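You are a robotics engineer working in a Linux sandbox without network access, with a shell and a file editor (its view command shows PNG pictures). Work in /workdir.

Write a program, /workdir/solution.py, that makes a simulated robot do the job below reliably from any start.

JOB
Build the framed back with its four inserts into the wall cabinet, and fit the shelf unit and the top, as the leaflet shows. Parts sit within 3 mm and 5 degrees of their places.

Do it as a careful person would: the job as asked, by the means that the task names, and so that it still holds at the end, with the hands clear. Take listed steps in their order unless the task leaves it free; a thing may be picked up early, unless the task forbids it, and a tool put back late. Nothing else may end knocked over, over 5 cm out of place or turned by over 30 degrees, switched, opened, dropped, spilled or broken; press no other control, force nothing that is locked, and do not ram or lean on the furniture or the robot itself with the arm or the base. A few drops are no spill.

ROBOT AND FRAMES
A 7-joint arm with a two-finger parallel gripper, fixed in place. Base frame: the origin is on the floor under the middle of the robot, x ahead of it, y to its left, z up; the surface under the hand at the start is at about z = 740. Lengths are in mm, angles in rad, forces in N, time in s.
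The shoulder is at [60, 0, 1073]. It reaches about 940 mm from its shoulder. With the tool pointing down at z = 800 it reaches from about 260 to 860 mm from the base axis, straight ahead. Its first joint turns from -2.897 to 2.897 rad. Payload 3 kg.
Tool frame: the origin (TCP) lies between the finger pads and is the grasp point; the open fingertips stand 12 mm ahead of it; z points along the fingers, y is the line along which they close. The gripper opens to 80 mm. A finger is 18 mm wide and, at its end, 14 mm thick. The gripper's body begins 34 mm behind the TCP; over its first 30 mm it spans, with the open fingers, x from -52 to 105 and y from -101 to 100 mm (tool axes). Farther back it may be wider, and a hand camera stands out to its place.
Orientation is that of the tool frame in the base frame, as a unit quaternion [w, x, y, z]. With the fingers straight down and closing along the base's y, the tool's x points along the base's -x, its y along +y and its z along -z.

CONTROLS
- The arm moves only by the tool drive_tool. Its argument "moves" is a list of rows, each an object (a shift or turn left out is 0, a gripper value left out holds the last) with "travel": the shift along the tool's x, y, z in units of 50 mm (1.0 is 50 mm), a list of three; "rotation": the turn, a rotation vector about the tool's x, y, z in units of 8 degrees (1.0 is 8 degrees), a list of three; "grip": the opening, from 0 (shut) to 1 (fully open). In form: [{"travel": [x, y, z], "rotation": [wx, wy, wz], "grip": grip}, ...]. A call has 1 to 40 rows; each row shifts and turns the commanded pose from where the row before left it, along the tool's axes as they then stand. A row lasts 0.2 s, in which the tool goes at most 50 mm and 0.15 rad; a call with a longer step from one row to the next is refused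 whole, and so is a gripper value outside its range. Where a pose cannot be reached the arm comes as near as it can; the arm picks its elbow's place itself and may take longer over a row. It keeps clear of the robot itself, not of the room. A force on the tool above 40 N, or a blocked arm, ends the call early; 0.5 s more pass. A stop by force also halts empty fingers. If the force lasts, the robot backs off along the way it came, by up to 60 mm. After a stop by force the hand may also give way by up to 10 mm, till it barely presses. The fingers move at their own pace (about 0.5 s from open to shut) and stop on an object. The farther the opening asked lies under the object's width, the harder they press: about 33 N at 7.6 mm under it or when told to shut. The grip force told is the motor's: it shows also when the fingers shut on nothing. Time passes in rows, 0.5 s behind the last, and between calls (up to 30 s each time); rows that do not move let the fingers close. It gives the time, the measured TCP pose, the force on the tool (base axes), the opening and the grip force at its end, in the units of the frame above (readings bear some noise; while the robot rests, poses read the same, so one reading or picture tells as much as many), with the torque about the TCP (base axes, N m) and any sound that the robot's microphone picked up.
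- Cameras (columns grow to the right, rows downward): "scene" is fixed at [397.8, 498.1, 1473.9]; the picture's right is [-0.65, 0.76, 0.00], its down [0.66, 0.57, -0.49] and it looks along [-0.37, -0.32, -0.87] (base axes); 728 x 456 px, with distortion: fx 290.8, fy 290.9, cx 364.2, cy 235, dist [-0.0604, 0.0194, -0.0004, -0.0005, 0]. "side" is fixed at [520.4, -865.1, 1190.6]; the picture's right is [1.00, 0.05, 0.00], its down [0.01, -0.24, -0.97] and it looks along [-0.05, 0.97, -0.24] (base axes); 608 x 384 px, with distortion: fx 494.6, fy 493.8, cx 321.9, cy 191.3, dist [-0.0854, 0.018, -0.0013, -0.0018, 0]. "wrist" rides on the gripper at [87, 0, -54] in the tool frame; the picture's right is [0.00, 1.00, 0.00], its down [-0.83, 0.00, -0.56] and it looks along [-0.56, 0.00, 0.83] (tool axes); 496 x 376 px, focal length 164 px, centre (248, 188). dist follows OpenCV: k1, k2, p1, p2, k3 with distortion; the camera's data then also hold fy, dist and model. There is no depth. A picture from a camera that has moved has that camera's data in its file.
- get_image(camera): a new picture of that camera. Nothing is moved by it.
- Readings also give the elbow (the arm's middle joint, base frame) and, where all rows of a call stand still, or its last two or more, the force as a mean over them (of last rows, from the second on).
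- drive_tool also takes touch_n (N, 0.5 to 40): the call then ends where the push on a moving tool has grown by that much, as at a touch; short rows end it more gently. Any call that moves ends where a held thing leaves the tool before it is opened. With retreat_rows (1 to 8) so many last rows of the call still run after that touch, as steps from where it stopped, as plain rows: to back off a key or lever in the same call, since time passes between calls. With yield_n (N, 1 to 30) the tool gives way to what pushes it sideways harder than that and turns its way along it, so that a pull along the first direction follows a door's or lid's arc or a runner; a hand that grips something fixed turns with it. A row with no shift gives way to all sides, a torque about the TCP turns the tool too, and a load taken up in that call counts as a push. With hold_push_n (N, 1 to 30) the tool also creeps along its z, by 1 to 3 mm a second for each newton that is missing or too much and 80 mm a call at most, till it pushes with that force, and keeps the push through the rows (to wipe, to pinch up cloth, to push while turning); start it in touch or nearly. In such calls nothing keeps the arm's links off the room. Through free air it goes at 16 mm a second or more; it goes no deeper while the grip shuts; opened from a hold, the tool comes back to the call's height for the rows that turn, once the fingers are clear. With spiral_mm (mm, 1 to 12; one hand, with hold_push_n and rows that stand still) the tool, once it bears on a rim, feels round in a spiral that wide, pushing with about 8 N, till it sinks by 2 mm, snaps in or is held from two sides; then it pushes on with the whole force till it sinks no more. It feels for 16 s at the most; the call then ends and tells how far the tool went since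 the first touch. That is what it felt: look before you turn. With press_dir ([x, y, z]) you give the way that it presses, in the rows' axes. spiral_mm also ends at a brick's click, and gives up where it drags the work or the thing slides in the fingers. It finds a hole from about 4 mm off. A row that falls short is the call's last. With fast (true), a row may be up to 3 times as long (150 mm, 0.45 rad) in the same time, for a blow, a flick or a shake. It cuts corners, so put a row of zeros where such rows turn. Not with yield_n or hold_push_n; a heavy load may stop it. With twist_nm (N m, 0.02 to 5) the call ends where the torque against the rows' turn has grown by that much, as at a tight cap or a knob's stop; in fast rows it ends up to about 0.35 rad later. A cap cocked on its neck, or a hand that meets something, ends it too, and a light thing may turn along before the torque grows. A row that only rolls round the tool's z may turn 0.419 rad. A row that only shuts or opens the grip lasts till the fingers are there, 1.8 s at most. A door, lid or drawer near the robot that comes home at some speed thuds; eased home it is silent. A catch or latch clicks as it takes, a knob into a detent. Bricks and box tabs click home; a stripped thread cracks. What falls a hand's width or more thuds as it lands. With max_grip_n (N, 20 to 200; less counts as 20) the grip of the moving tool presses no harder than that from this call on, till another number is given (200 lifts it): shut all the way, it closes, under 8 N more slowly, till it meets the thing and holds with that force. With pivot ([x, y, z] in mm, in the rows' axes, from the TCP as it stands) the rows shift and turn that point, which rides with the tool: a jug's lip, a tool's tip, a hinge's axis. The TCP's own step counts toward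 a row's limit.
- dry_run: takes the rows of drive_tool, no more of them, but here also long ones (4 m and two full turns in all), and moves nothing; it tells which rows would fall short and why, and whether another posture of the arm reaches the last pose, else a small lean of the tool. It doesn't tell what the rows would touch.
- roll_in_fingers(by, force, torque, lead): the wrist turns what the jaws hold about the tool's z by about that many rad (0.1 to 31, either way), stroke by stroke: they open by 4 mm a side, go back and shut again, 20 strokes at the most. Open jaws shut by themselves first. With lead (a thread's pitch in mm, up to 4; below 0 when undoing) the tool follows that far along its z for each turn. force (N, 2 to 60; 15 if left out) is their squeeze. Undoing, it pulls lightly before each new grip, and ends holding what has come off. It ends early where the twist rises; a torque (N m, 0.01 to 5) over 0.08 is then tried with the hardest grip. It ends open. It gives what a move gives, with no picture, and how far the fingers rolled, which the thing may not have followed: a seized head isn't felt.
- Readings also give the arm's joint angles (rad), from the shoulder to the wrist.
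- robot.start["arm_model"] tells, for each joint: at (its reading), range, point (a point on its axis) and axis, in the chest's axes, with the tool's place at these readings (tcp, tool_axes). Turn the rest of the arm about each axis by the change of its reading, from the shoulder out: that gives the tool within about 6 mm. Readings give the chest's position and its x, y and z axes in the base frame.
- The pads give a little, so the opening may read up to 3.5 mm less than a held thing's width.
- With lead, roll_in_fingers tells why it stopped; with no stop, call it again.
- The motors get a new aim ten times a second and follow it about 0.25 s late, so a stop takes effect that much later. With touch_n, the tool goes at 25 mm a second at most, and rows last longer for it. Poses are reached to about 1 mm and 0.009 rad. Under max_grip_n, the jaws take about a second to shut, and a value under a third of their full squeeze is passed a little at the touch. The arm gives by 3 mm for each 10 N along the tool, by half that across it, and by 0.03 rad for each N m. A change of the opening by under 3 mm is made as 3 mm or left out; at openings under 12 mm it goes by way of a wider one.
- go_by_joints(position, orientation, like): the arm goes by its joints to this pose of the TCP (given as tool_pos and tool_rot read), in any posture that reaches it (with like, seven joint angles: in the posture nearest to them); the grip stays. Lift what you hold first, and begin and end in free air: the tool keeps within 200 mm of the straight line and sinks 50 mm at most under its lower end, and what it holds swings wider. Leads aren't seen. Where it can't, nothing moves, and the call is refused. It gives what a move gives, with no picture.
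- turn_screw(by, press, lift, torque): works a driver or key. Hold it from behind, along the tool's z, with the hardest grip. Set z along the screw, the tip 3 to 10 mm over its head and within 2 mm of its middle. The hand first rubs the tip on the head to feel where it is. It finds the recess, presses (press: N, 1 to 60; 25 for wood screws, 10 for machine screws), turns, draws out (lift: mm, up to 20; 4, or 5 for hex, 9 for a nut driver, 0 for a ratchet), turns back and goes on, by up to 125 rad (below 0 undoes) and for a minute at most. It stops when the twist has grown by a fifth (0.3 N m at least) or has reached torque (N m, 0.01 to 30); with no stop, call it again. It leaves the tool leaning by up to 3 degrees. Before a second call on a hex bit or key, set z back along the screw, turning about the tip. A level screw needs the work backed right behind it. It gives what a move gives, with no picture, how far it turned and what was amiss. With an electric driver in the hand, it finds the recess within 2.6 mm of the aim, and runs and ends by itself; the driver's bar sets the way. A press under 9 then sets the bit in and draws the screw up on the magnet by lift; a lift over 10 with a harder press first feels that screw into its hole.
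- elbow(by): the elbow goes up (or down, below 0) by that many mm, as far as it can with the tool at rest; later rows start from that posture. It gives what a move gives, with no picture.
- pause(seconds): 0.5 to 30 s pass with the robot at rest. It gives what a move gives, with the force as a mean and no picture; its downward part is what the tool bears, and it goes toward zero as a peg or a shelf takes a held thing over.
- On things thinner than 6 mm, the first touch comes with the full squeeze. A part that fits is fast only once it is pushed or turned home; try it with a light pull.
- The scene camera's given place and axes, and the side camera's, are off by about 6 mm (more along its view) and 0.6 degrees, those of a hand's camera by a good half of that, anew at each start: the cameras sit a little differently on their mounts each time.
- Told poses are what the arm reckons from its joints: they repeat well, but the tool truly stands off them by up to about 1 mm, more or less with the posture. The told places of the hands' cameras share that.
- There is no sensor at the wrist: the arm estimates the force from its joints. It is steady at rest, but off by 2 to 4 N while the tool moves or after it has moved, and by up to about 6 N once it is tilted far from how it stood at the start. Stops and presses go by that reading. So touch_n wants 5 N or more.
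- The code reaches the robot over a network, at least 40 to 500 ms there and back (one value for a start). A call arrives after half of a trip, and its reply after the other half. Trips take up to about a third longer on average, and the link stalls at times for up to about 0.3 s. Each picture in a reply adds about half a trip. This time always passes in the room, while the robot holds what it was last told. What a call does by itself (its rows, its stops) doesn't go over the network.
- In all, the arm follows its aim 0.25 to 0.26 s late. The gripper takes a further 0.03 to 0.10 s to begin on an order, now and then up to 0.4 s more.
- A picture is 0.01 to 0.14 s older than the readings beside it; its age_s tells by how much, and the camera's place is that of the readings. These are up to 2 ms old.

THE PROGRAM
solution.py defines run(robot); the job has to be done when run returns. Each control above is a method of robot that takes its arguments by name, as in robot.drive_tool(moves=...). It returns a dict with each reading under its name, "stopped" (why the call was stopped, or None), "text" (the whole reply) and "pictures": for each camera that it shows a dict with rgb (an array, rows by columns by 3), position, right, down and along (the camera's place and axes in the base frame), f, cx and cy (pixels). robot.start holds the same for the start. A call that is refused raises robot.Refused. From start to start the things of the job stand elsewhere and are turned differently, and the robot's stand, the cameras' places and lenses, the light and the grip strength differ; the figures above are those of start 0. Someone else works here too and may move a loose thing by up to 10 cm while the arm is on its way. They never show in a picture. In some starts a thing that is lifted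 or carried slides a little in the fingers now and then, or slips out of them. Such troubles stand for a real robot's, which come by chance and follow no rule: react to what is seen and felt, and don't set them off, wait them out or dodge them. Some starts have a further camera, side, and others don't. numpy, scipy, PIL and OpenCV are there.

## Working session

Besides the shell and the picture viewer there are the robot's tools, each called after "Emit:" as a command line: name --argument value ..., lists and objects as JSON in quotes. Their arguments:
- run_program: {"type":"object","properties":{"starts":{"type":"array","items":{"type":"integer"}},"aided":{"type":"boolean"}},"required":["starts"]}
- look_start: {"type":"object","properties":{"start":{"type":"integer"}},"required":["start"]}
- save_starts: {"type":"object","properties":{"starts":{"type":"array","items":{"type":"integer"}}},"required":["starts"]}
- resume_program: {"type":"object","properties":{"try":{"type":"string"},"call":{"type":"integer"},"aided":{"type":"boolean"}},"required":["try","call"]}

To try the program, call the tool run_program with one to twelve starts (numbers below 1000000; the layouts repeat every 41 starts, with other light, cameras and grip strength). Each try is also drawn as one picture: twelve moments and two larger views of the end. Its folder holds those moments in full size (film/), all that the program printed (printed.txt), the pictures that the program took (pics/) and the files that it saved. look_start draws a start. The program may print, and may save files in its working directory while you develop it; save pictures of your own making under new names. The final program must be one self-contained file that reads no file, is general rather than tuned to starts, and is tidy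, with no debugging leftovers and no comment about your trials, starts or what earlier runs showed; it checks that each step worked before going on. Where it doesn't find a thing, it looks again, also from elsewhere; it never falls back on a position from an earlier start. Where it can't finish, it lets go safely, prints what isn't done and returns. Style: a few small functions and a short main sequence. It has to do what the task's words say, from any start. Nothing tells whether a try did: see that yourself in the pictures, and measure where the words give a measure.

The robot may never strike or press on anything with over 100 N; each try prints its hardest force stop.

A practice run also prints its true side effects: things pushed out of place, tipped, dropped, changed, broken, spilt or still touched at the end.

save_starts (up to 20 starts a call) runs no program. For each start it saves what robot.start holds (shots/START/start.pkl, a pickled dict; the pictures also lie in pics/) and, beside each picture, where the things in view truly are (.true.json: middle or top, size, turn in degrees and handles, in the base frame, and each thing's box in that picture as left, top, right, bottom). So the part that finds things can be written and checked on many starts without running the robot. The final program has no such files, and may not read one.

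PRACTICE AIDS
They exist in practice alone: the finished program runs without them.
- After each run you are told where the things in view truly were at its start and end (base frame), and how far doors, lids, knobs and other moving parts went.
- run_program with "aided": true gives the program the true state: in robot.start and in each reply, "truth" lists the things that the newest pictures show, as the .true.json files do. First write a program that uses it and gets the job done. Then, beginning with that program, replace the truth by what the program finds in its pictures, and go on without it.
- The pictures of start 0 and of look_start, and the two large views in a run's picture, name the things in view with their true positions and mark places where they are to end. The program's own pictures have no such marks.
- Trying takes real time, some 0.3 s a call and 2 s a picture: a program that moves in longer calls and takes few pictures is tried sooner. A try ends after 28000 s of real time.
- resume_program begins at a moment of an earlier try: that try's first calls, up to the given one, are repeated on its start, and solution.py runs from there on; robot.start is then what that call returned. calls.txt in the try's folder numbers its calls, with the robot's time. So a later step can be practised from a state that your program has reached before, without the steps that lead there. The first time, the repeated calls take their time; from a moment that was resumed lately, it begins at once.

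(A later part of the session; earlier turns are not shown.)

View /workdir/runs/003_start1/pics/000_scene.png

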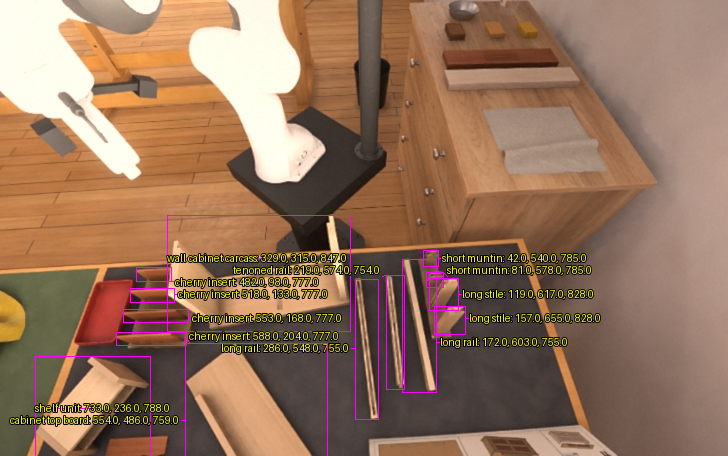

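View /workdir/runs/003_start1/pics/000_side.png

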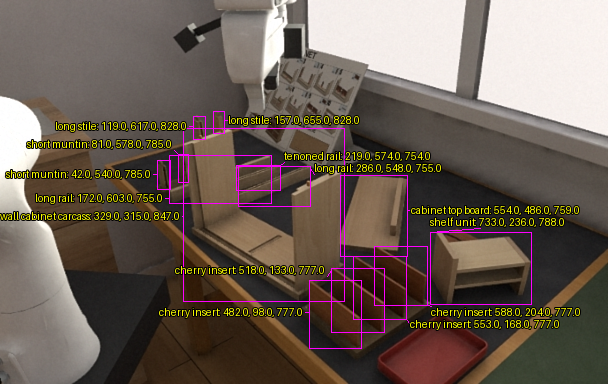

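```bash
cd /workdir; python3 -c "
import json,glob,pickle
for s in range(40):
    d=pickle.load(open(f'shots/{s}/start.pkl','rb'))
    print(s,d['tool_pos'],d['tool_rot'],d['chest position'],list(d['pictures']), [round(x) for x in d['pictures']['scene']['position']], d['pictures']['wrist']['f'], d['pictures']['wrist']['rgb'].shape, 'dist' in d['pictures']['wrist'])
for f in sorted(glob.glob('shots/*/pics/000_scene.true.json')):
    print(f)
    for t in json.load(open(f))['things']:
        print('   ',t['name'],t['centre'],t['size'],t['yaw'],t['tilt'],t['foot_top_z'], [k for k in t if k not in ('name','centre','size','yaw','tilt','foot_top_z','box')])
"
```

```text
0 [346.1, 340.2, 1077.2] [0.0, 0.0, 1.0, 0.0] [0.0, -0.1, 1072.9] ['scene', 'wrist', 'side'] [398, 498, 1474] 164.0 (376, 496, 3) False
1 [389.2, 129.4, 1124.4] [0.0, 0.001, 1.0, 0.0] [-0.0, 0.0, 1072.9] ['scene', 'wrist', 'side'] [398, 648, 1474] 164.0 (376, 496, 3) False
2 [503.7, -80.6, 1043.3] [0.0, 0.0, 1.0, 0.0] [-0.0, 0.1, 1073.1] ['scene', 'wrist', 'side'] [400, 647, 1473] 164.0 (376, 496, 3) False
3 [390.7, -51.8, 1090.8] [0.0, 0.0, 1.0, 0.0] [-0.0, -0.0, 1073.0] ['scene', 'wrist', 'side'] [220, -645, 1476] 164.0 (376, 496, 3) False
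4 [271.9, 449.9, 1028.2] [0.0, 0.0, 1.0, 0.0] [0.1, -0.1, 1073.1] ['scene', 'wrist', 'side'] [399, -495, 1316] 164.0 (376, 496, 3) False
5 [428.1, 216.2, 1106.4] [0.0, 0.0, 1.0, 0.0] [-0.0, -0.0, 1072.9] ['scene', 'wrist', 'side'] [398, 647, 1314] 164.0 (376, 496, 3) False
6 [464.8, 36.7, 1115.8] [-0.001, 0.002, 1.0, 0.001] [0.2, 0.0, 1073.0] ['scene', 'wrist', 'side'] [400, -496, 1474] 164.0 (376, 496, 3) False
7 [348.8, 437.8, 1069.5] [0.0, 0.0, 1.0, 0.0] [-0.0, 0.1, 1072.9] ['scene', 'wrist', 'side'] [398, -646, 1475] 164.0 (376, 496, 3) False
8 [314.5, 463.1, 1118.8] [0.0, 0.0, 1.0, 0.0] [-0.0, -0.1, 1073.0] ['scene', 'wrist', 'side'] [401, -495, 1316] 164.0 (376, 496, 3) False
9 [198.2, 501.3, 1122.9] [0.0, 0.0, 1.0, 0.0] [-0.0, 0.0, 1073.2] ['scene', 'wrist', 'side'] [399, 648, 1473] 164.0 (376, 496, 3) False
10 [392.8, 284.1, 1079.4] [-0.001, 0.001, 1.0, 0.0] [0.1, -0.0, 1073.2] ['scene', 'wrist', 'side'] [402, -496, 1475] 164.0 (376, 496, 3) False
11 [377.3, 221.3, 1094.2] [0.0, 0.001, 1.0, 0.0] [0.1, 0.3, 1073.0] ['scene', 'wrist', 'side'] [400, 647, 1314] 164.0 (376, 496, 3) False
12 [248.1, 328.1, 1040.9] [0.0, 0.0, 1.0, 0.0] [-0.1, 0.1, 1073.2] ['scene', 'wrist', 'side'] [400, -496, 1474] 164.0 (376, 496, 3) False
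13 [479.1, 76.5, 1036.0] [0.0, 0.0, 1.0, 0.0] [0.0, 0.1, 1073.0] ['scene', 'wrist', 'side'] [221, -644, 1318] 164.0 (376, 496, 3) False
14 [151.1, 375.3, 1025.3] [-0.001, -0.001, 1.0, 0.0] [0.0, -0.0, 1073.1] ['scene', 'wrist', 'side'] [399, 648, 1473] 164.0 (376, 496, 3) False
15 [363.5, 425.8, 1057.5] [0.0, 0.0, 1.0, 0.0] [-0.0, -0.0, 1073.0] ['scene', 'wrist', 'side'] [397, -644, 1476] 164.0 (376, 496, 3) False
16 [390.5, 167.6, 1018.5] [0.0, 0.0, 1.0, -0.001] [0.0, 0.2, 1073.2] ['scene', 'wrist', 'side'] [52, 499, 1473] 164.0 (376, 496, 3) False
17 [431.1, 219.9, 1102.1] [0.0, -0.001, 1.0, 0.0] [-0.2, 0.0, 1073.0] ['scene', 'wrist', 'side'] [219, -646, 1474] 164.0 (376, 496, 3) False
18 [375.9, 11.1, 1082.1] [0.0, 0.0, 1.0, 0.0] [0.0, -0.0, 1073.0] ['scene', 'wrist', 'side'] [401, 648, 1473] 164.0 (376, 496, 3) False
19 [92.5, 537.4, 1112.0] [0.0, 0.0, 1.0, 0.0] [0.2, 0.0, 1073.0] ['scene', 'wrist', 'side'] [402, -495, 1476] 164.0 (376, 496, 3) False
20 [494.7, 173.3, 1047.6] [0.0, 0.0, 1.0, 0.0] [0.1, 0.0, 1072.9] ['scene', 'wrist', 'side'] [224, -496, 1316] 164.0 (376, 496, 3) False
21 [395.5, 112.1, 1063.7] [0.0, 0.0, 1.0, 0.0] [-0.0, -0.1, 1073.0] ['scene', 'wrist', 'side'] [54, -496, 1477] 164.0 (376, 496, 3) False
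22 [383.0, -297.7, 1025.5] [0.0, 0.0, 1.0, 0.0] [-0.0, -0.0, 1072.9] ['scene', 'wrist', 'side'] [55, -498, 1315] 164.0 (376, 496, 3) False
23 [446.6, 34.6, 1019.7] [0.0, 0.0, 1.0, 0.0] [0.0, -0.0, 1072.9] ['scene', 'wrist', 'side'] [54, 500, 1474] 164.0 (376, 496, 3) False
24 [430.8, 252.7, 1125.3] [0.001, 0.0, 1.0, 0.0] [0.0, 0.1, 1073.0] ['scene', 'wrist', 'side'] [221, -494, 1478] 164.0 (376, 496, 3) False
25 [517.4, -60.9, 1029.2] [0.0, 0.001, 1.0, 0.0] [0.0, -0.1, 1073.1] ['scene', 'wrist', 'side'] [400, 647, 1474] 164.0 (376, 496, 3) False
26 [405.0, -58.9, 1082.5] [0.0, -0.001, 1.0, -0.002] [0.0, -0.0, 1073.1] ['scene', 'wrist', 'side'] [399, 498, 1474] 164.0 (376, 496, 3) False
27 [113.2, 504.3, 1057.3] [0.0, 0.0, 1.0, 0.0] [-0.0, 0.1, 1073.1] ['scene', 'wrist', 'side'] [398, -646, 1474] 164.0 (376, 496, 3) False
28 [108.1, 446.1, 1023.3] [0.0, 0.0, 1.0, 0.001] [0.2, 0.2, 1073.0] ['scene', 'wrist', 'side'] [399, 648, 1472] 164.0 (376, 496, 3) False
29 [173.0, 400.4, 1124.8] [-0.001, 0.0, 1.0, 0.0] [-0.0, -0.0, 1073.1] ['scene', 'wrist', 'side'] [400, 500, 1473] 164.0 (376, 496, 3) False
30 [219.1, 455.8, 1021.6] [0.0, -0.001, 1.0, 0.0] [0.1, -0.0, 1073.1] ['scene', 'wrist', 'side'] [400, -645, 1477] 164.0 (376, 496, 3) False
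31 [403.3, 77.2, 1095.5] [0.0, 0.0, 1.0, 0.0] [-0.1, 0.0, 1073.0] ['scene', 'wrist', 'side'] [400, 498, 1473] 164.0 (376, 496, 3) False
32 [268.6, 477.6, 1038.2] [0.0, 0.0, 1.0, 0.0] [-0.0, -0.1, 1072.9] ['scene', 'wrist', 'side'] [400, 648, 1473] 164.0 (376, 496, 3) False
33 [124.3, 435.8, 1089.7] [-0.001, 0.003, 1.0, -0.001] [-0.1, -0.2, 1073.0] ['scene', 'wrist', 'side'] [398, 648, 1313] 164.0 (376, 496, 3) False
34 [459.8, 92.4, 1061.2] [0.0, 0.0, 1.0, 0.0] [0.0, 0.1, 1073.0] ['scene', 'wrist', 'side'] [220, -494, 1317] 164.0 (376, 496, 3) False
35 [256.8, 397.9, 1074.0] [0.0, 0.0, 1.0, 0.0] [0.0, 0.1, 1073.0] ['scene', 'wrist', 'side'] [398, -495, 1476] 164.0 (376, 496, 3) False
36 [295.5, 475.3, 1119.6] [0.0, 0.0, 1.0, 0.0] [0.1, 0.0, 1073.0] ['scene', 'wrist', 'side'] [223, -497, 1475] 164.0 (376, 496, 3) False
37 [376.0, 306.4, 1080.2] [-0.001, 0.0, 1.0, -0.001] [-0.0, -0.0, 1073.0] ['scene', 'wrist', 'side'] [52, 500, 1474] 164.0 (376, 496, 3) False
38 [198.9, 411.7, 1063.8] [0.0, 0.0, 1.0, 0.0] [-0.2, 0.0, 1073.2] ['scene', 'wrist', 'side'] [400, 648, 1473] 164.0 (376, 496, 3) False
39 [404.0, -5.6, 1079.6] [0.0, 0.0, 1.0, 0.0] [0.1, -0.0, 1072.9] ['scene', 'wrist', 'side'] [398, 647, 1474] 164.0 (376, 496, 3) False
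shots/1/pics/000_scene.true.json
    wall cabinet carcass [329.0, 315.0, 847.0] [320.0, 120.0, 213.0] -38.0 0 [740.0, 953.0] []
    long rail [286.0, 548.0, 755.0] [292.0, 12.0, 30.0] 48.0 0 [740.0, 770.0] []
    long rail [172.0, 603.0, 755.0] [292.0, 12.0, 30.0] 48.0 180 [740.0, 770.0] []
    tenoned rail [219.0, 574.0, 754.0] [247.0, 12.0, 28.0] 45.0 0 [740.0, 768.0] []
    long stile [119.0, 617.0, 828.0] [28.0, 12.0, 166.0] 135.0 0 [745.0, 911.0] []
    short muntin [42.0, 540.0, 785.0] [26.0, 12.0, 80.0] -45.0 0 [745.0, 825.0] []
    long stile [157.0, 655.0, 828.0] [28.0, 12.0, 166.0] -45.0 0 [745.0, 911.0] []
    short muntin [81.0, 578.0, 785.0] [26.0, 12.0, 80.0] -45.0 0 [745.0, 825.0] []
    cherry insert [588.0, 204.0, 777.0] [115.0, 4.0, 69.0] -45.0 0 [743.0, 812.0] []
    cherry insert [553.0, 168.0, 777.0] [115.0, 4.0, 69.0] -45.0 0 [743.0, 812.0] []
    cherry insert [518.0, 133.0, 777.0] [115.0, 4.0, 69.0] -45.0 0 [743.0, 812.0] []
    cherry insert [482.0, 98.0, 777.0] [115.0, 4.0, 69.0] -45.0 0 [743.0, 812.0] []
    shelf unit [733.0, 236.0, 788.0] [144.0, 80.0, 96.0] 13.0 0 [740.0, 836.0] []
    cabinet top board [554.0, 486.0, 759.0] [320.0, 120.0, 38.0] 83.0 0 [740.0, 778.0] []
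shots/10/pics/000_scene.true.json
    wall cabinet carcass [380.0, 365.0, 847.0] [320.0, 120.0, 213.0] -50.0 0 [740.0, 953.0] []
    long rail [276.0, 543.0, 755.0] [292.0, 12.0, 30.0] 41.0 0 [740.0, 770.0] []
    long rail [189.0, 603.0, 755.0] [292.0, 12.0, 30.0] 47.0 180 [740.0, 770.0] []
    tenoned rail [247.0, 585.0, 754.0] [247.0, 12.0, 28.0] 40.0 0 [740.0, 768.0] []
    long stile [119.0, 617.0, 828.0] [28.0, 12.0, 166.0] 135.0 0 [745.0, 911.0] []
    short muntin [42.0, 540.0, 785.0] [26.0, 12.0, 80.0] -45.0 0 [745.0, 825.0] []
    long stile [157.0, 655.0, 828.0] [28.0, 12.0, 166.0] -45.0 0 [745.0, 911.0] []
    short muntin [81.0, 578.0, 785.0] [26.0, 12.0, 80.0] -45.0 0 [745.0, 825.0] []
    cherry insert [588.0, 204.0, 777.0] [115.0, 4.0, 69.0] -45.0 0 [743.0, 812.0] []
    cherry insert [553.0, 168.0, 777.0] [115.0, 4.0, 69.0] -45.0 0 [743.0, 812.0] []
    cherry insert [518.0, 133.0, 777.0] [115.0, 4.0, 69.0] -45.0 0 [743.0, 812.0] []
    cherry insert [482.0, 98.0, 777.0] [115.0, 4.0, 69.0] -45.0 0 [743.0, 812.0] []
    shelf unit [770.0, 213.0, 788.0] [144.0, 80.0, 96.0] -152.0 0 [740.0, 836.0] []
    cabinet top board [560.0, 522.0, 759.0] [320.0, 120.0, 38.0] -29.0 0 [740.0, 778.0] []
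shots/11/pics/000_scene.true.json
    wall cabinet carcass [354.0, 329.0, 847.0] [320.0, 120.0, 213.0] 128.0 0 [740.0, 953.0] []
    long rail [286.0, 578.0, 755.0] [292.0, 12.0, 30.0] 42.0 0 [740.0, 770.0] []
    long rail [220.0, 609.0, 755.0] [292.0, 12.0, 30.0] 46.0 180 [740.0, 770.0] []
    tenoned rail [253.0, 600.0, 754.0] [247.0, 12.0, 28.0] 45.0 0 [740.0, 768.0] []
    long stile [154.0, 652.0, 828.0] [28.0, 12.0, 166.0] 135.0 0 [745.0, 911.0] []
    short muntin [78.0, 576.0, 785.0] [26.0, 12.0, 80.0] -45.0 0 [745.0, 825.0] []
    long stile [192.0, 690.0, 828.0] [28.0, 12.0, 166.0] -45.0 0 [745.0, 911.0] []
    short muntin [116.0, 614.0, 785.0] [26.0, 12.0, 80.0] -45.0 0 [745.0, 825.0] []
    cherry insert [624.0, 239.0, 777.0] [115.0, 4.0, 69.0] -45.0 0 [743.0, 812.0] []
    cherry insert [588.0, 204.0, 777.0] [115.0, 4.0, 69.0] -45.0 0 [743.0, 812.0] []
    cherry insert [553.0, 168.0, 777.0] [115.0, 4.0, 69.0] -45.0 0 [743.0, 812.0] []
    cherry insert [518.0, 133.0, 777.0] [115.0, 4.0, 69.0] -45.0 0 [743.0, 812.0] []
    shelf unit [796.0, 311.0, 788.0] [144.0, 80.0, 96.0] -26.0 0 [740.0, 836.0] []
    cabinet top board [594.0, 480.0, 759.0] [320.0, 120.0, 38.0] -116.0 0 [740.0, 778.0] []
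shots/14/pics/000_scene.true.json
    wall cabinet carcass [375.0, 443.0, 847.0] [320.0, 120.0, 213.0] 110.0 0 [740.0, 953.0] []
    long rail [252.0, 633.0, 755.0] [292.0, 12.0, 30.0] 44.0 0 [740.0, 770.0] []
    long rail [205.0, 701.0, 755.0] [292.0, 12.0, 30.0] 49.0 180 [740.0, 770.0] []
    tenoned rail [192.0, 628.0, 754.0] [247.0, 12.0, 28.0] -135.0 0 [740.0, 768.0] []
    long stile [154.0, 723.0, 828.0] [28.0, 12.0, 166.0] 135.0 0 [745.0, 911.0] []
    short muntin [78.0, 646.0, 785.0] [26.0, 12.0, 80.0] -45.0 0 [745.0, 825.0] []
    long stile [192.0, 761.0, 828.0] [28.0, 12.0, 166.0] -45.0 0 [745.0, 911.0] []
    short muntin [116.0, 684.0, 785.0] [26.0, 12.0, 80.0] -45.0 0 [745.0, 825.0] []
    cherry insert [624.0, 310.0, 777.0] [115.0, 4.0, 69.0] -45.0 0 [743.0, 812.0] []
    cherry insert [588.0, 274.0, 777.0] [115.0, 4.0, 69.0] -45.0 0 [743.0, 812.0] []
    cherry insert [553.0, 239.0, 777.0] [115.0, 4.0, 69.0] -45.0 0 [743.0, 812.0] []
    cherry insert [518.0, 204.0, 777.0] [115.0, 4.0, 69.0] -45.0 0 [743.0, 812.0] []
    shelf unit [750.0, 328.0, 788.0] [144.0, 80.0, 96.0] 47.0 0 [740.0, 836.0] []
    cabinet top board [539.0, 568.0, 759.0] [320.0, 120.0, 38.0] -45.0 0 [740.0, 778.0] []
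shots/19/pics/000_scene.true.json
    wall cabinet carcass [462.0, 295.0, 847.0] [320.0, 120.0, 213.0] -45.0 0 [740.0, 953.0] []
    long rail [417.0, 516.0, 755.0] [292.0, 12.0, 30.0] 45.0 0 [740.0, 770.0] []
    long rail [308.0, 576.0, 755.0] [292.0, 12.0, 30.0] 41.0 180 [740.0, 770.0] []
    tenoned rail [327.0, 506.0, 754.0] [247.0, 12.0, 28.0] 48.0 0 [740.0, 768.0] []
    long stile [225.0, 581.0, 828.0] [28.0, 12.0, 166.0] 135.0 0 [745.0, 911.0] []
    short muntin [148.0, 505.0, 785.0] [26.0, 12.0, 80.0] -45.0 0 [745.0, 825.0] []
    long stile [263.0, 619.0, 828.0] [28.0, 12.0, 166.0] -45.0 0 [745.0, 911.0] []
    short muntin [187.0, 543.0, 785.0] [26.0, 12.0, 80.0] -45.0 0 [745.0, 825.0] []
    cherry insert [694.0, 168.0, 777.0] [115.0, 4.0, 69.0] -45.0 0 [743.0, 812.0] []
    cherry insert [659.0, 133.0, 777.0] [115.0, 4.0, 69.0] -45.0 0 [743.0, 812.0] []
    cherry insert [624.0, 98.0, 777.0] [115.0, 4.0, 69.0] -45.0 0 [743.0, 812.0] []
    cherry insert [588.0, 62.0, 777.0] [115.0, 4.0, 69.0] -45.0 0 [743.0, 812.0] []
    shelf unit [809.0, 223.0, 788.0] [144.0, 80.0, 96.0] -43.0 0 [740.0, 836.0] []
    cabinet top board [629.0, 463.0, 759.0] [320.0, 120.0, 38.0] -2.0 0 [740.0, 778.0] []Traceback (most recent call last):
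  File "<string>", line 9, in <module>
    print('   ',t['name'],t['centre'],t['size'],t['yaw'],t['tilt'],t['foot_top_z'], [k for k in t if k not in ('name','centre','size','yaw','tilt','foot_top_z','box')])
                                      ~^^^^^^^^
KeyError: 'size'
```

```bash
cd /workdir; for s in 25 28 30 31 32 35 37 39; do echo $s; python3 -c "
import json
seen={}
for c in ('scene','side','wrist'):
  for t in json.load(open('shots/$s/pics/000_%s.true.json'%c))['things']:
    t.pop('box',None)
    seen[json.dumps(t)]=1
for k in seen:
    t=json.loads(k)
    if 'insert' in t['name'] and t.get('yaw')==-45: print('ins',t['centre'],end=' '); continue
    print('   ',*t.values())
"; done
```

```text
25
    wall cabinet carcass [425.0, 257.0, 847.0] [320.0, 120.0, 213.0] -55.0 0 [740.0, 953.0]
    long rail [324.0, 477.0, 755.0] [292.0, 12.0, 30.0] 57.0 0 [740.0, 770.0]
    long rail [243.0, 501.0, 755.0] [292.0, 12.0, 30.0] 41.0 180 [740.0, 770.0]
    tenoned rail [165.0, 651.0, 754.0] [247.0, 12.0, 28.0] -141.0 0 [740.0, 768.0]
    long stile [190.0, 546.0, 828.0] [28.0, 12.0, 166.0] 135.0 0 [745.0, 911.0]
    short muntin [113.0, 470.0, 785.0] [26.0, 12.0, 80.0] -45.0 0 [745.0, 825.0]
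    long stile [228.0, 584.0, 828.0] [28.0, 12.0, 166.0] -45.0 0 [745.0, 911.0]
    short muntin [151.0, 508.0, 785.0] [26.0, 12.0, 80.0] -45.0 0 [745.0, 825.0]
ins [659.0, 133.0, 777.0] ins [624.0, 98.0, 777.0] ins [588.0, 62.0, 777.0] ins [553.0, 27.0, 777.0]     shelf unit [774.0, 293.0, 788.0] [144.0, 80.0, 96.0] 48.0 0 [740.0, 836.0]
    cabinet top board [591.0, 427.0, 759.0] [320.0, 120.0, 38.0] -49.0 0 [740.0, 778.0]
    scrap tray [706.0, -23.0, 751.0] [95.0, 150.0, 22.0] -45.0 0 [740.0, 762.0]
28
    wall cabinet carcass [408.0, 393.0, 847.0] [320.0, 120.0, 213.0] -47.0 0 [740.0, 953.0]
    long rail [288.0, 583.0, 755.0] [292.0, 12.0, 30.0] 42.0 0 [740.0, 770.0]
    long rail [211.0, 635.0, 755.0] [292.0, 12.0, 30.0] 49.0 180 [740.0, 770.0]
    tenoned rail [248.0, 603.0, 754.0] [247.0, 12.0, 28.0] 44.0 0 [740.0, 768.0]
    long stile [154.0, 652.0, 828.0] [28.0, 12.0, 166.0] 135.0 0 [745.0, 911.0]
    short muntin [78.0, 576.0, 785.0] [26.0, 12.0, 80.0] -45.0 0 [745.0, 825.0]
    long stile [192.0, 690.0, 828.0] [28.0, 12.0, 166.0] -45.0 0 [745.0, 911.0]
    short muntin [116.0, 614.0, 785.0] [26.0, 12.0, 80.0] -45.0 0 [745.0, 825.0]
ins [624.0, 239.0, 777.0] ins [588.0, 204.0, 777.0] ins [553.0, 168.0, 777.0] ins [518.0, 133.0, 777.0]     shelf unit [700.0, 292.0, 788.0] [144.0, 80.0, 96.0] -47.0 0 [740.0, 836.0]
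    cabinet top board [630.0, 538.0, 759.0] [320.0, 120.0, 38.0] -143.0 0 [740.0, 778.0]
30
    wall cabinet carcass [517.0, 371.0, 847.0] [320.0, 120.0, 213.0] 138.0 0 [740.0, 953.0]
    long rail [401.0, 522.0, 755.0] [292.0, 12.0, 30.0] 44.0 0 [740.0, 770.0]
    long rail [321.0, 576.0, 755.0] [292.0, 12.0, 30.0] 48.0 180 [740.0, 770.0]
    tenoned rail [374.0, 565.0, 754.0] [247.0, 12.0, 28.0] 43.0 0 [740.0, 768.0]
    long stile [260.0, 617.0, 828.0] [28.0, 12.0, 166.0] 135.0 0 [745.0, 911.0]
    short muntin [184.0, 540.0, 785.0] [26.0, 12.0, 80.0] -45.0 0 [745.0, 825.0]
    long stile [298.0, 655.0, 828.0] [28.0, 12.0, 166.0] -45.0 0 [745.0, 911.0]
    short muntin [222.0, 578.0, 785.0] [26.0, 12.0, 80.0] -45.0 0 [745.0, 825.0]
ins [730.0, 204.0, 777.0] ins [694.0, 168.0, 777.0] ins [659.0, 133.0, 777.0] ins [624.0, 98.0, 777.0]     shelf unit [816.0, 250.0, 788.0] [144.0, 80.0, 96.0] -139.0 0 [740.0, 836.0]
    cabinet top board [653.0, 471.0, 759.0] [320.0, 120.0, 38.0] -41.0 0 [740.0, 778.0]
31
    wall cabinet carcass [384.0, 394.0, 847.0] [320.0, 120.0, 213.0] -41.0 0 [740.0, 953.0]
    long rail [294.0, 584.0, 755.0] [292.0, 12.0, 30.0] 41.0 0 [740.0, 770.0]
    long rail [206.0, 638.0, 755.0] [292.0, 12.0, 30.0] 49.0 180 [740.0, 770.0]
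    tenoned rail [234.0, 593.0, 754.0] [247.0, 12.0, 28.0] 49.0 0 [740.0, 768.0]
    long stile [154.0, 652.0, 828.0] [28.0, 12.0, 166.0] 135.0 0 [745.0, 911.0]
    short muntin [78.0, 576.0, 785.0] [26.0, 12.0, 80.0] -45.0 0 [745.0, 825.0]
    long stile [192.0, 690.0, 828.0] [28.0, 12.0, 166.0] -45.0 0 [745.0, 911.0]
    short muntin [116.0, 614.0, 785.0] [26.0, 12.0, 80.0] -45.0 0 [745.0, 825.0]
ins [624.0, 239.0, 777.0] ins [588.0, 204.0, 777.0] ins [553.0, 168.0, 777.0] ins [518.0, 133.0, 777.0]     shelf unit [695.0, 303.0, 788.0] [144.0, 80.0, 96.0] 98.0 0 [740.0, 836.0]
    cabinet top board [528.0, 513.0, 759.0] [320.0, 120.0, 38.0] -45.0 0 [740.0, 778.0]
    scrap tray [670.0, 83.0, 751.0] [95.0, 150.0, 22.0] -45.0 0 [740.0, 762.0]
32
    wall cabinet carcass [259.0, 401.0, 847.0] [320.0, 120.0, 213.0] -48.0 0 [740.0, 953.0]
    long rail [-33.0, 503.0, 755.0] [292.0, 12.0, 30.0] 136.0 0 [740.0, 770.0]
    long rail [176.0, 606.0, 755.0] [292.0, 12.0, 30.0] 45.0 180 [740.0, 770.0]
    tenoned rail [82.0, 619.0, 754.0] [247.0, 12.0, 28.0] 35.0 0 [740.0, 768.0]
    long stile [13.0, 652.0, 828.0] [28.0, 12.0, 166.0] 135.0 0 [745.0, 911.0]
    short muntin [-64.0, 576.0, 785.0] [26.0, 12.0, 80.0] -45.0 0 [745.0, 825.0]
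    long stile [51.0, 690.0, 828.0] [28.0, 12.0, 166.0] -45.0 0 [745.0, 911.0]
    short muntin [-25.0, 614.0, 785.0] [26.0, 12.0, 80.0] -45.0 0 [745.0, 825.0]
ins [482.0, 239.0, 777.0] ins [447.0, 204.0, 777.0] ins [412.0, 168.0, 777.0] ins [376.0, 133.0, 777.0]     shelf unit [653.0, 387.0, 788.0] [144.0, 80.0, 96.0] 73.0 0 [740.0, 836.0]
    cabinet top board [395.0, 507.0, 759.0] [320.0, 120.0, 38.0] -39.0 0 [740.0, 778.0]
35
    wall cabinet carcass [541.0, 327.0, 847.0] [320.0, 120.0, 213.0] -39.0 0 [740.0, 953.0]
    long rail [445.0, 531.0, 755.0] [292.0, 12.0, 30.0] 43.0 0 [740.0, 770.0]
    long rail [370.0, 585.0, 755.0] [292.0, 12.0, 30.0] 51.0 180 [740.0, 770.0]
    tenoned rail [445.0, 597.0, 754.0] [247.0, 12.0, 28.0] 45.0 0 [740.0, 768.0]
    long stile [331.0, 617.0, 828.0] [28.0, 12.0, 166.0] 135.0 0 [745.0, 911.0]
    short muntin [255.0, 540.0, 785.0] [26.0, 12.0, 80.0] -45.0 0 [745.0, 825.0]
    long stile [369.0, 655.0, 828.0] [28.0, 12.0, 166.0] -45.0 0 [745.0, 911.0]
    short muntin [293.0, 578.0, 785.0] [26.0, 12.0, 80.0] -45.0 0 [745.0, 825.0]
ins [800.0, 204.0, 777.0] ins [765.0, 168.0, 777.0] ins [730.0, 133.0, 777.0] ins [694.0, 98.0, 777.0]     shelf unit [913.0, 233.0, 788.0] [144.0, 80.0, 96.0] -80.0 0 [740.0, 836.0]
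    cabinet top board [779.0, 529.0, 759.0] [320.0, 120.0, 38.0] 174.0 0 [740.0, 778.0]
37
    wall cabinet carcass [378.0, 381.0, 847.0] [320.0, 120.0, 213.0] -103.0 0 [740.0, 953.0]
    long rail [452.0, 778.0, 755.0] [292.0, 12.0, 30.0] -164.0 0 [740.0, 770.0]
    long rail [462.0, 633.0, 755.0] [292.0, 12.0, 30.0] -2.0 180 [740.0, 770.0]
    tenoned rail [424.0, 581.0, 754.0] [247.0, 12.0, 28.0] 3.0 0 [740.0, 768.0]
    long stile [420.0, 702.0, 828.0] [28.0, 12.0, 166.0] 90.0 0 [745.0, 911.0]
    short muntin [312.0, 702.0, 785.0] [26.0, 12.0, 80.0] -90.0 0 [745.0, 825.0]
    long stile [474.0, 702.0, 828.0] [28.0, 12.0, 166.0] -90.0 0 [745.0, 911.0]
    short muntin [366.0, 702.0, 785.0] [26.0, 12.0, 80.0] -90.0 0 [745.0, 825.0]
    cherry insert [460.0, 78.0, 777.0] [115.0, 4.0, 69.0] -90.0 0 [743.0, 812.0]
    cherry insert [410.0, 78.0, 777.0] [115.0, 4.0, 69.0] -90.0 0 [743.0, 812.0]
    cherry insert [360.0, 78.0, 777.0] [115.0, 4.0, 69.0] -90.0 0 [743.0, 812.0]
    cherry insert [310.0, 78.0, 777.0] [115.0, 4.0, 69.0] -90.0 0 [743.0, 812.0]
    shelf unit [564.0, 63.0, 788.0] [144.0, 80.0, 96.0] -86.0 0 [740.0, 836.0]
    cabinet top board [597.0, 338.0, 759.0] [320.0, 120.0, 38.0] -91.0 0 [740.0, 778.0]
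39
    wall cabinet carcass [465.0, 335.0, 847.0] [320.0, 120.0, 213.0] -43.0 0 [740.0, 953.0]
    long rail [356.0, 497.0, 755.0] [292.0, 12.0, 30.0] 45.0 0 [740.0, 770.0]
    long rail [298.0, 544.0, 755.0] [292.0, 12.0, 30.0] 46.0 180 [740.0, 770.0]
    tenoned rail [324.0, 529.0, 754.0] [247.0, 12.0, 28.0] 45.0 0 [740.0, 768.0]
    long stile [225.0, 581.0, 828.0] [28.0, 12.0, 166.0] 135.0 0 [745.0, 911.0]
    short muntin [148.0, 505.0, 785.0] [26.0, 12.0, 80.0] -45.0 0 [745.0, 825.0]
    long stile [263.0, 619.0, 828.0] [28.0, 12.0, 166.0] -45.0 0 [745.0, 911.0]
    short muntin [187.0, 543.0, 785.0] [26.0, 12.0, 80.0] -45.0 0 [745.0, 825.0]
ins [694.0, 168.0, 777.0] ins [659.0, 133.0, 777.0] ins [624.0, 98.0, 777.0] ins [588.0, 62.0, 777.0]     shelf unit [775.0, 216.0, 788.0] [144.0, 80.0, 96.0] -24.0 0 [740.0, 836.0]
    cabinet top board [662.0, 499.0, 759.0] [320.0, 120.0, 38.0] -125.0 0 [740.0, 778.0]
```

```bash
cd /workdir; mkdir -p dev; cat > dev/geo.py <<'EOF'
import numpy as np, cv2, json, pickle
from scipy.spatial.transform import Rotation as Rot
def cam_R(c): return np.array([c['right'],c['down'],c['along']],float)
def K_of(c): return np.array([[c['f'],0,c['cx']],[0,c.get('fy',c['f']),c['cy']],[0,0,1.]])
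def ray(c,uv):
    uv=np.array(uv,float).reshape(-1,1,2)
    d=np.array(c.get('dist',[0]*5),float)
    n=cv2.undistortPoints(uv,K_of(c),d).reshape(-1,2)
    r=np.c_[n,np.ones(len(n))]@cam_R(c)
    return r/np.linalg.norm(r,axis=1,keepdims=True)
def on_z(c,uv,z):
    r=ray(c,uv); p=np.array(c['position'])
    return p+r*((z-p[2])/r[:,2])[:,None]
def proj(c,P):
    P=np.array(P,float).reshape(-1,3)
    q=(P-np.array(c['position']))@cam_R(c).T
    d=np.array(c.get('dist',[0]*5),float)
    return cv2.projectPoints(q,np.zeros(3),np.zeros(3),K_of(c),d)[0].reshape(-1,2)
def tri(cs,uvs):
    A=np.zeros((3,3));b=np.zeros(3)
    for c,uv in zip(cs,uvs):
        r=ray(c,uv)[0]; M=np.eye(3)-np.outer(r,r); A+=M; b+=M@np.array(c['position'])
    return np.linalg.solve(A,b)
def start(s): return pickle.load(open(f'/workdir/shots/{s}/start.pkl','rb'))
EOF
cd dev; python3 -c "
from geo import *
d=start(1)['pictures']
print(tri([d['scene'],d['side']],[(370,440),(368,64)]))
print(on_z(d['side'],[(329,172),(240,134)],740))
p=tri([d['scene'],d['side']],[(370,440),(368,64)])
print(on_z(d['scene'],[(583,425)],p[2]))
"
python3 -c "
from PIL import Image
import os
ims=[Image.open(f'/workdir/shots/{s}/pics/000_scene.png').resize((455,285),Image.LANCZOS) for s in range(8,40)]
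W,H=ims[0].size
from PIL import ImageDraw
for k in range(2):
  o=Image.new('RGB',(W*4,H*4))
  for i,a in enumerate(ims[16*k:16*k+16]):
    ImageDraw.Draw(a).text((3,3),str(8+16*k+i),fill=(255,0,0),font_size=20); o.paste(a,((i%4)*W,(i//4)*H))
  o.save(f'/workdir/tmp/scenes{k}.png')
"
```

```text
[ 470.01890377  666.32566597 1028.00272822]
[[441.49209336 681.1120111  740.        ]
 [146.67323773 929.99828005 740.        ]]
[[ 228.90638814  856.97707445 1028.00272822]]
```

View /workdir/tmp/scenes0.png

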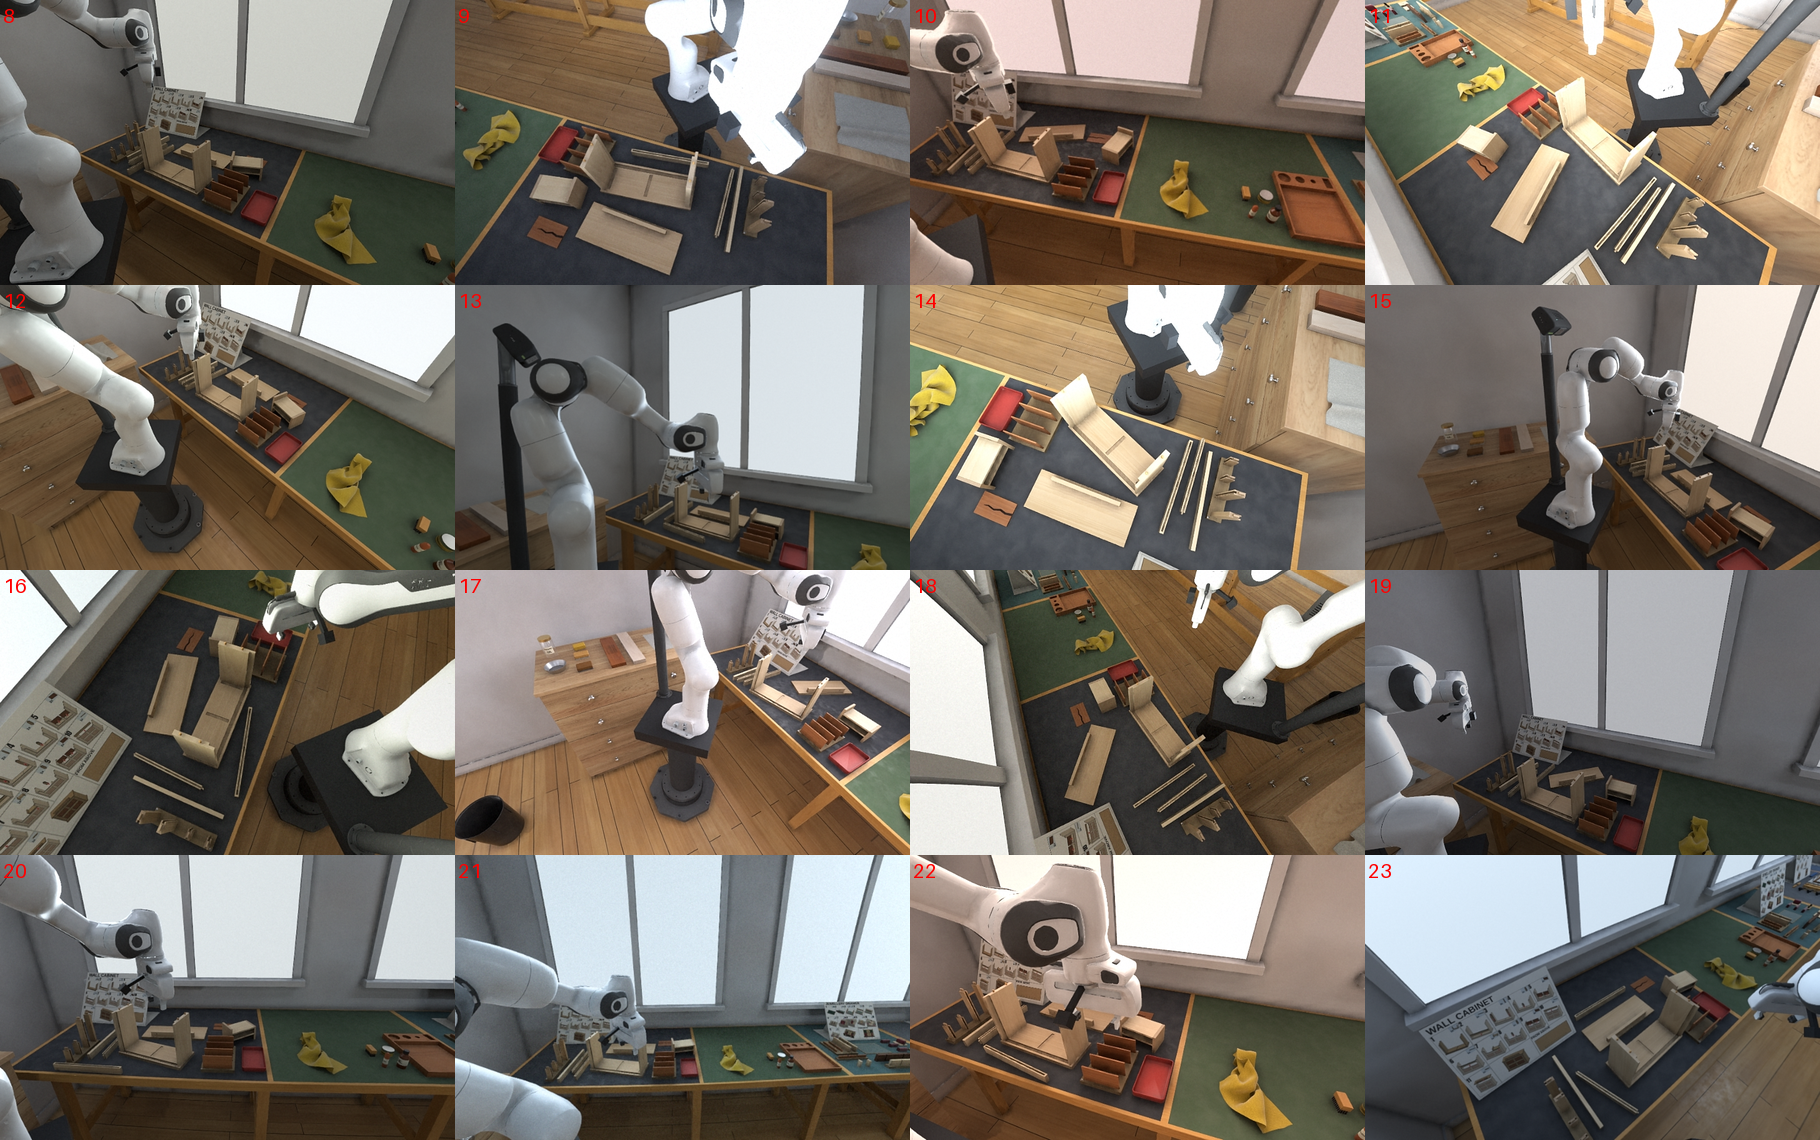

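View /workdir/tmp/scenes1.png

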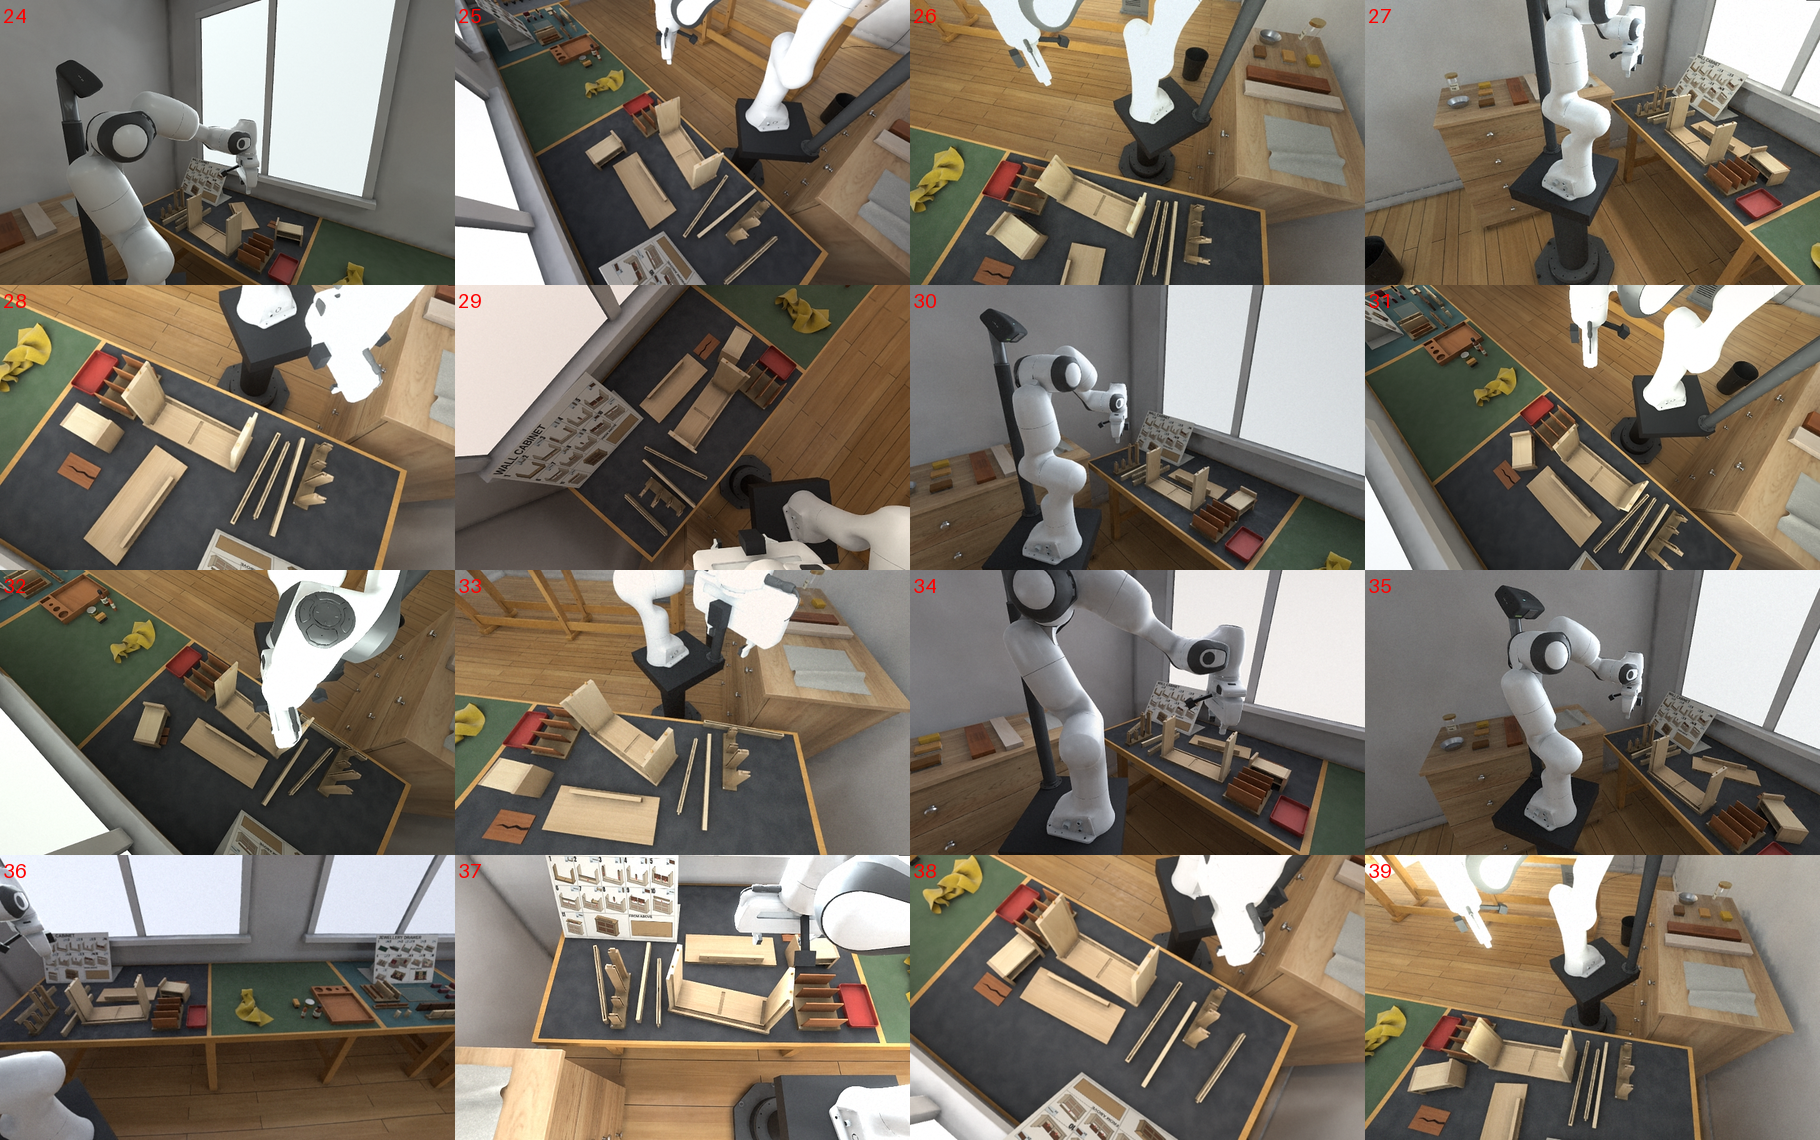

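```bash
cd /workdir; python3 -c "
from PIL import Image
a=Image.open('shots/37/pics/000_scene.png');b=Image.open('shots/37/pics/000_side.png')
o=Image.new('RGB',(728+608,456));o.paste(a,(0,0));o.paste(b,(728,0));o.save('tmp/a.png')"
```

```text
(no output)
```

View /workdir/tmp/a.png

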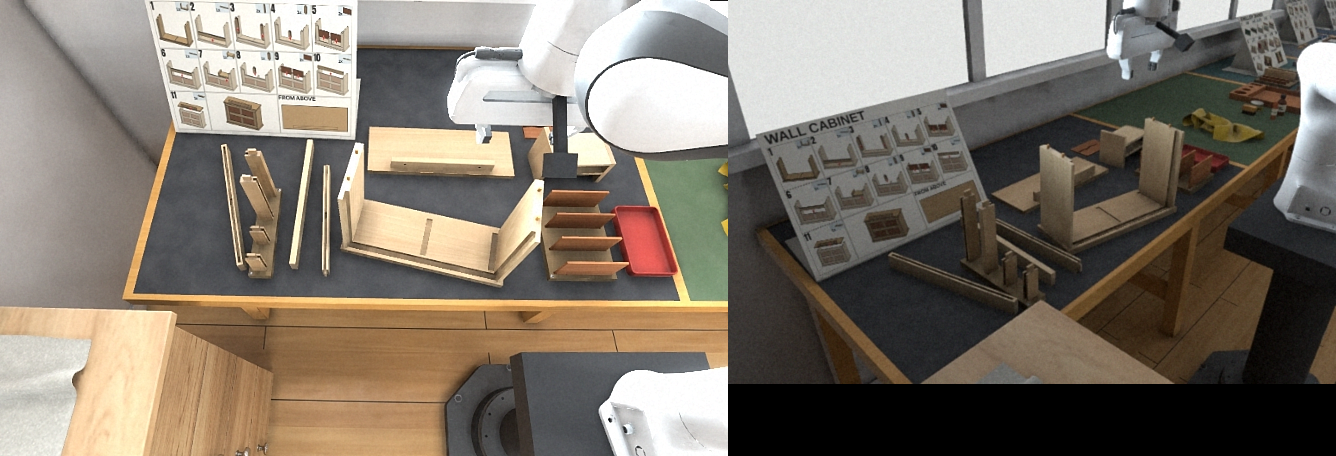

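```bash
cd /workdir/dev; python3 -c "
from geo import *
np.set_printoptions(suppress=True,precision=1)
d=start(37)['pictures']
print(on_z(d['scene'],[(176,132),(355,139),(123,298),(690,302),(360,47)],740))
print(on_z(d['side'],[(818-728,281),(757-728,230)],740))
print(tri([d['scene'],d['side']],[(152,6),(772-728,157)]))
print(tri([d['scene'],d['side']],[(174,97),(806-728,236)]))
print(tri([d['scene'],d['side']],[(316,8),(918-728,115)]))
"
```

```text
[[ 648.6  954.6  740. ]
 [ 632.7  532.1  740. ]
 [ 246.8  970.6  740. ]
 [ 257.7 -133.3  740. ]
 [ 937.6  527.7  740. ]]
[[650.8 949.6 740. ]
 [933.3 973.  740. ]]
[777.5 935.2 963.6]
[686.2 935.9 818.8]
[779.4 608.  958.6]
```

```bash
cd /workdir; cat > dev/mlib.py <<'EOF'
import numpy as np, pickle, time, os
from scipy.spatial.transform import Rotation as Rot
np.set_printoptions(suppress=True,precision=2,linewidth=160)
def qR(q): return Rot.from_quat([q[1],q[2],q[3],q[0]]).as_matrix()
def Rq(R):
    q=Rot.from_matrix(R).as_quat(); return [float(q[3]),float(q[0]),float(q[1]),float(q[2])]
def Rz(a): return Rot.from_rotvec([0,0,np.radians(a)]).as_matrix()
def Ry(a): return Rot.from_rotvec([0,np.radians(a),0]).as_matrix()
def Rx(a): return Rot.from_rotvec([np.radians(a),0,0]).as_matrix()
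DOWN=np.diag([-1.,1,-1])
class Arm:
    def __init__(s,robot):
        s.robot=robot; s.take(robot.start); s.n=0; s.log=[]
    def take(s,r):
        s.r=r; s.p=np.array(r['tool_pos']); s.R=qR(r['tool_rot']); return r
    def rows(s,way,step=40,turn=.12,grip=None):
        p,R=s.p,s.R; rows=[]
        for p1,R1 in way:
            p1=np.array(p1,float)
            w=Rot.from_matrix(R.T@R1).as_rotvec()
            n=max(1,int(np.ceil(max(np.linalg.norm(p1-p)/step,np.linalg.norm(w)/turn))))
            for i in range(n):
                Ri=R@Rot.from_rotvec(w*i/n).as_matrix()
                row={'travel':(Ri.T@(p1-p)/n/50).tolist(),'rotation':(w/n/np.radians(8)).tolist()}
                if grip is not None: row['grip']=grip
                rows.append(row)
            p,R=p1,R1
        return rows
    def go(s,*way,step=40,turn=.12,grip=None,**kw):
        rows=s.rows(way,step,turn,grip)
        for i in range(0,len(rows),40):
            r=s.take(s.robot.drive_tool(moves=rows[i:i+40],**kw))
            if r['stopped']: break
        e=Rot.from_matrix(s.R@way[-1][1].T).as_rotvec()
        print('go',np.array(way[-1][0]),'err',s.p-way[-1][0],np.degrees(e),'F',r['wrist_force'],'q',r['joint angles'],'t',r['clock'],r['stopped'],list(r.get('pictures',{})))
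        return r
    def pic(s,cam='wrist',tag=''):
        r=s.take(s.robot.get_image(camera=cam))
        d=dict(r['pictures'][cam]); d['tool_pos']=r['tool_pos']; d['tool_rot']=r['tool_rot']; d['truth']=r.get('truth'); d['tag']=tag; d['cam']=cam; d['q']=r['joint angles']
        pickle.dump(d,open(f'v{s.n:03d}.pkl','wb')); s.n+=1
        return d
EOF
cat > dev/e1.py <<'EOF'
def run(robot):
    print(os.getcwd(), os.path.exists('/workdir/dev/mlib.py'))
    a=Arm(robot)
    B=Rz(45)
    def P(u,v,z): return B@np.array([u,v,z],float)
    R=B@Ry(-52)@DOWN
    n=np.array([-np.cos(np.radians(30)),0,np.sin(np.radians(30))]); up=np.array([np.sin(np.radians(30)),0,np.cos(np.radians(30))])
    a.go((P(500,200,1150),B@DOWN))
    print(a.r['text'])
    a.pic()
    print(a.r['text'])
    first=True
    for k,h in enumerate((225,140,65)):
        vs=[225,310,395,480,560]
        if k==1: vs=vs[::-1]
        if k==2: vs=vs[:5]
        for v in vs:
            c=np.array([741,v,740])+up*h+n*105
            t=B@c-R@np.array([87,0,-54])
            if first: a.go((t+B@n*100,R)); a.pic(); first=False
            a.go((t,R))
            a.pic()
    a.go((a.p+B@n*100+[0,0,80],R))
EOF
cat dev/mlib.py dev/e1.py > solution.py
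```

```text
(no output)
```

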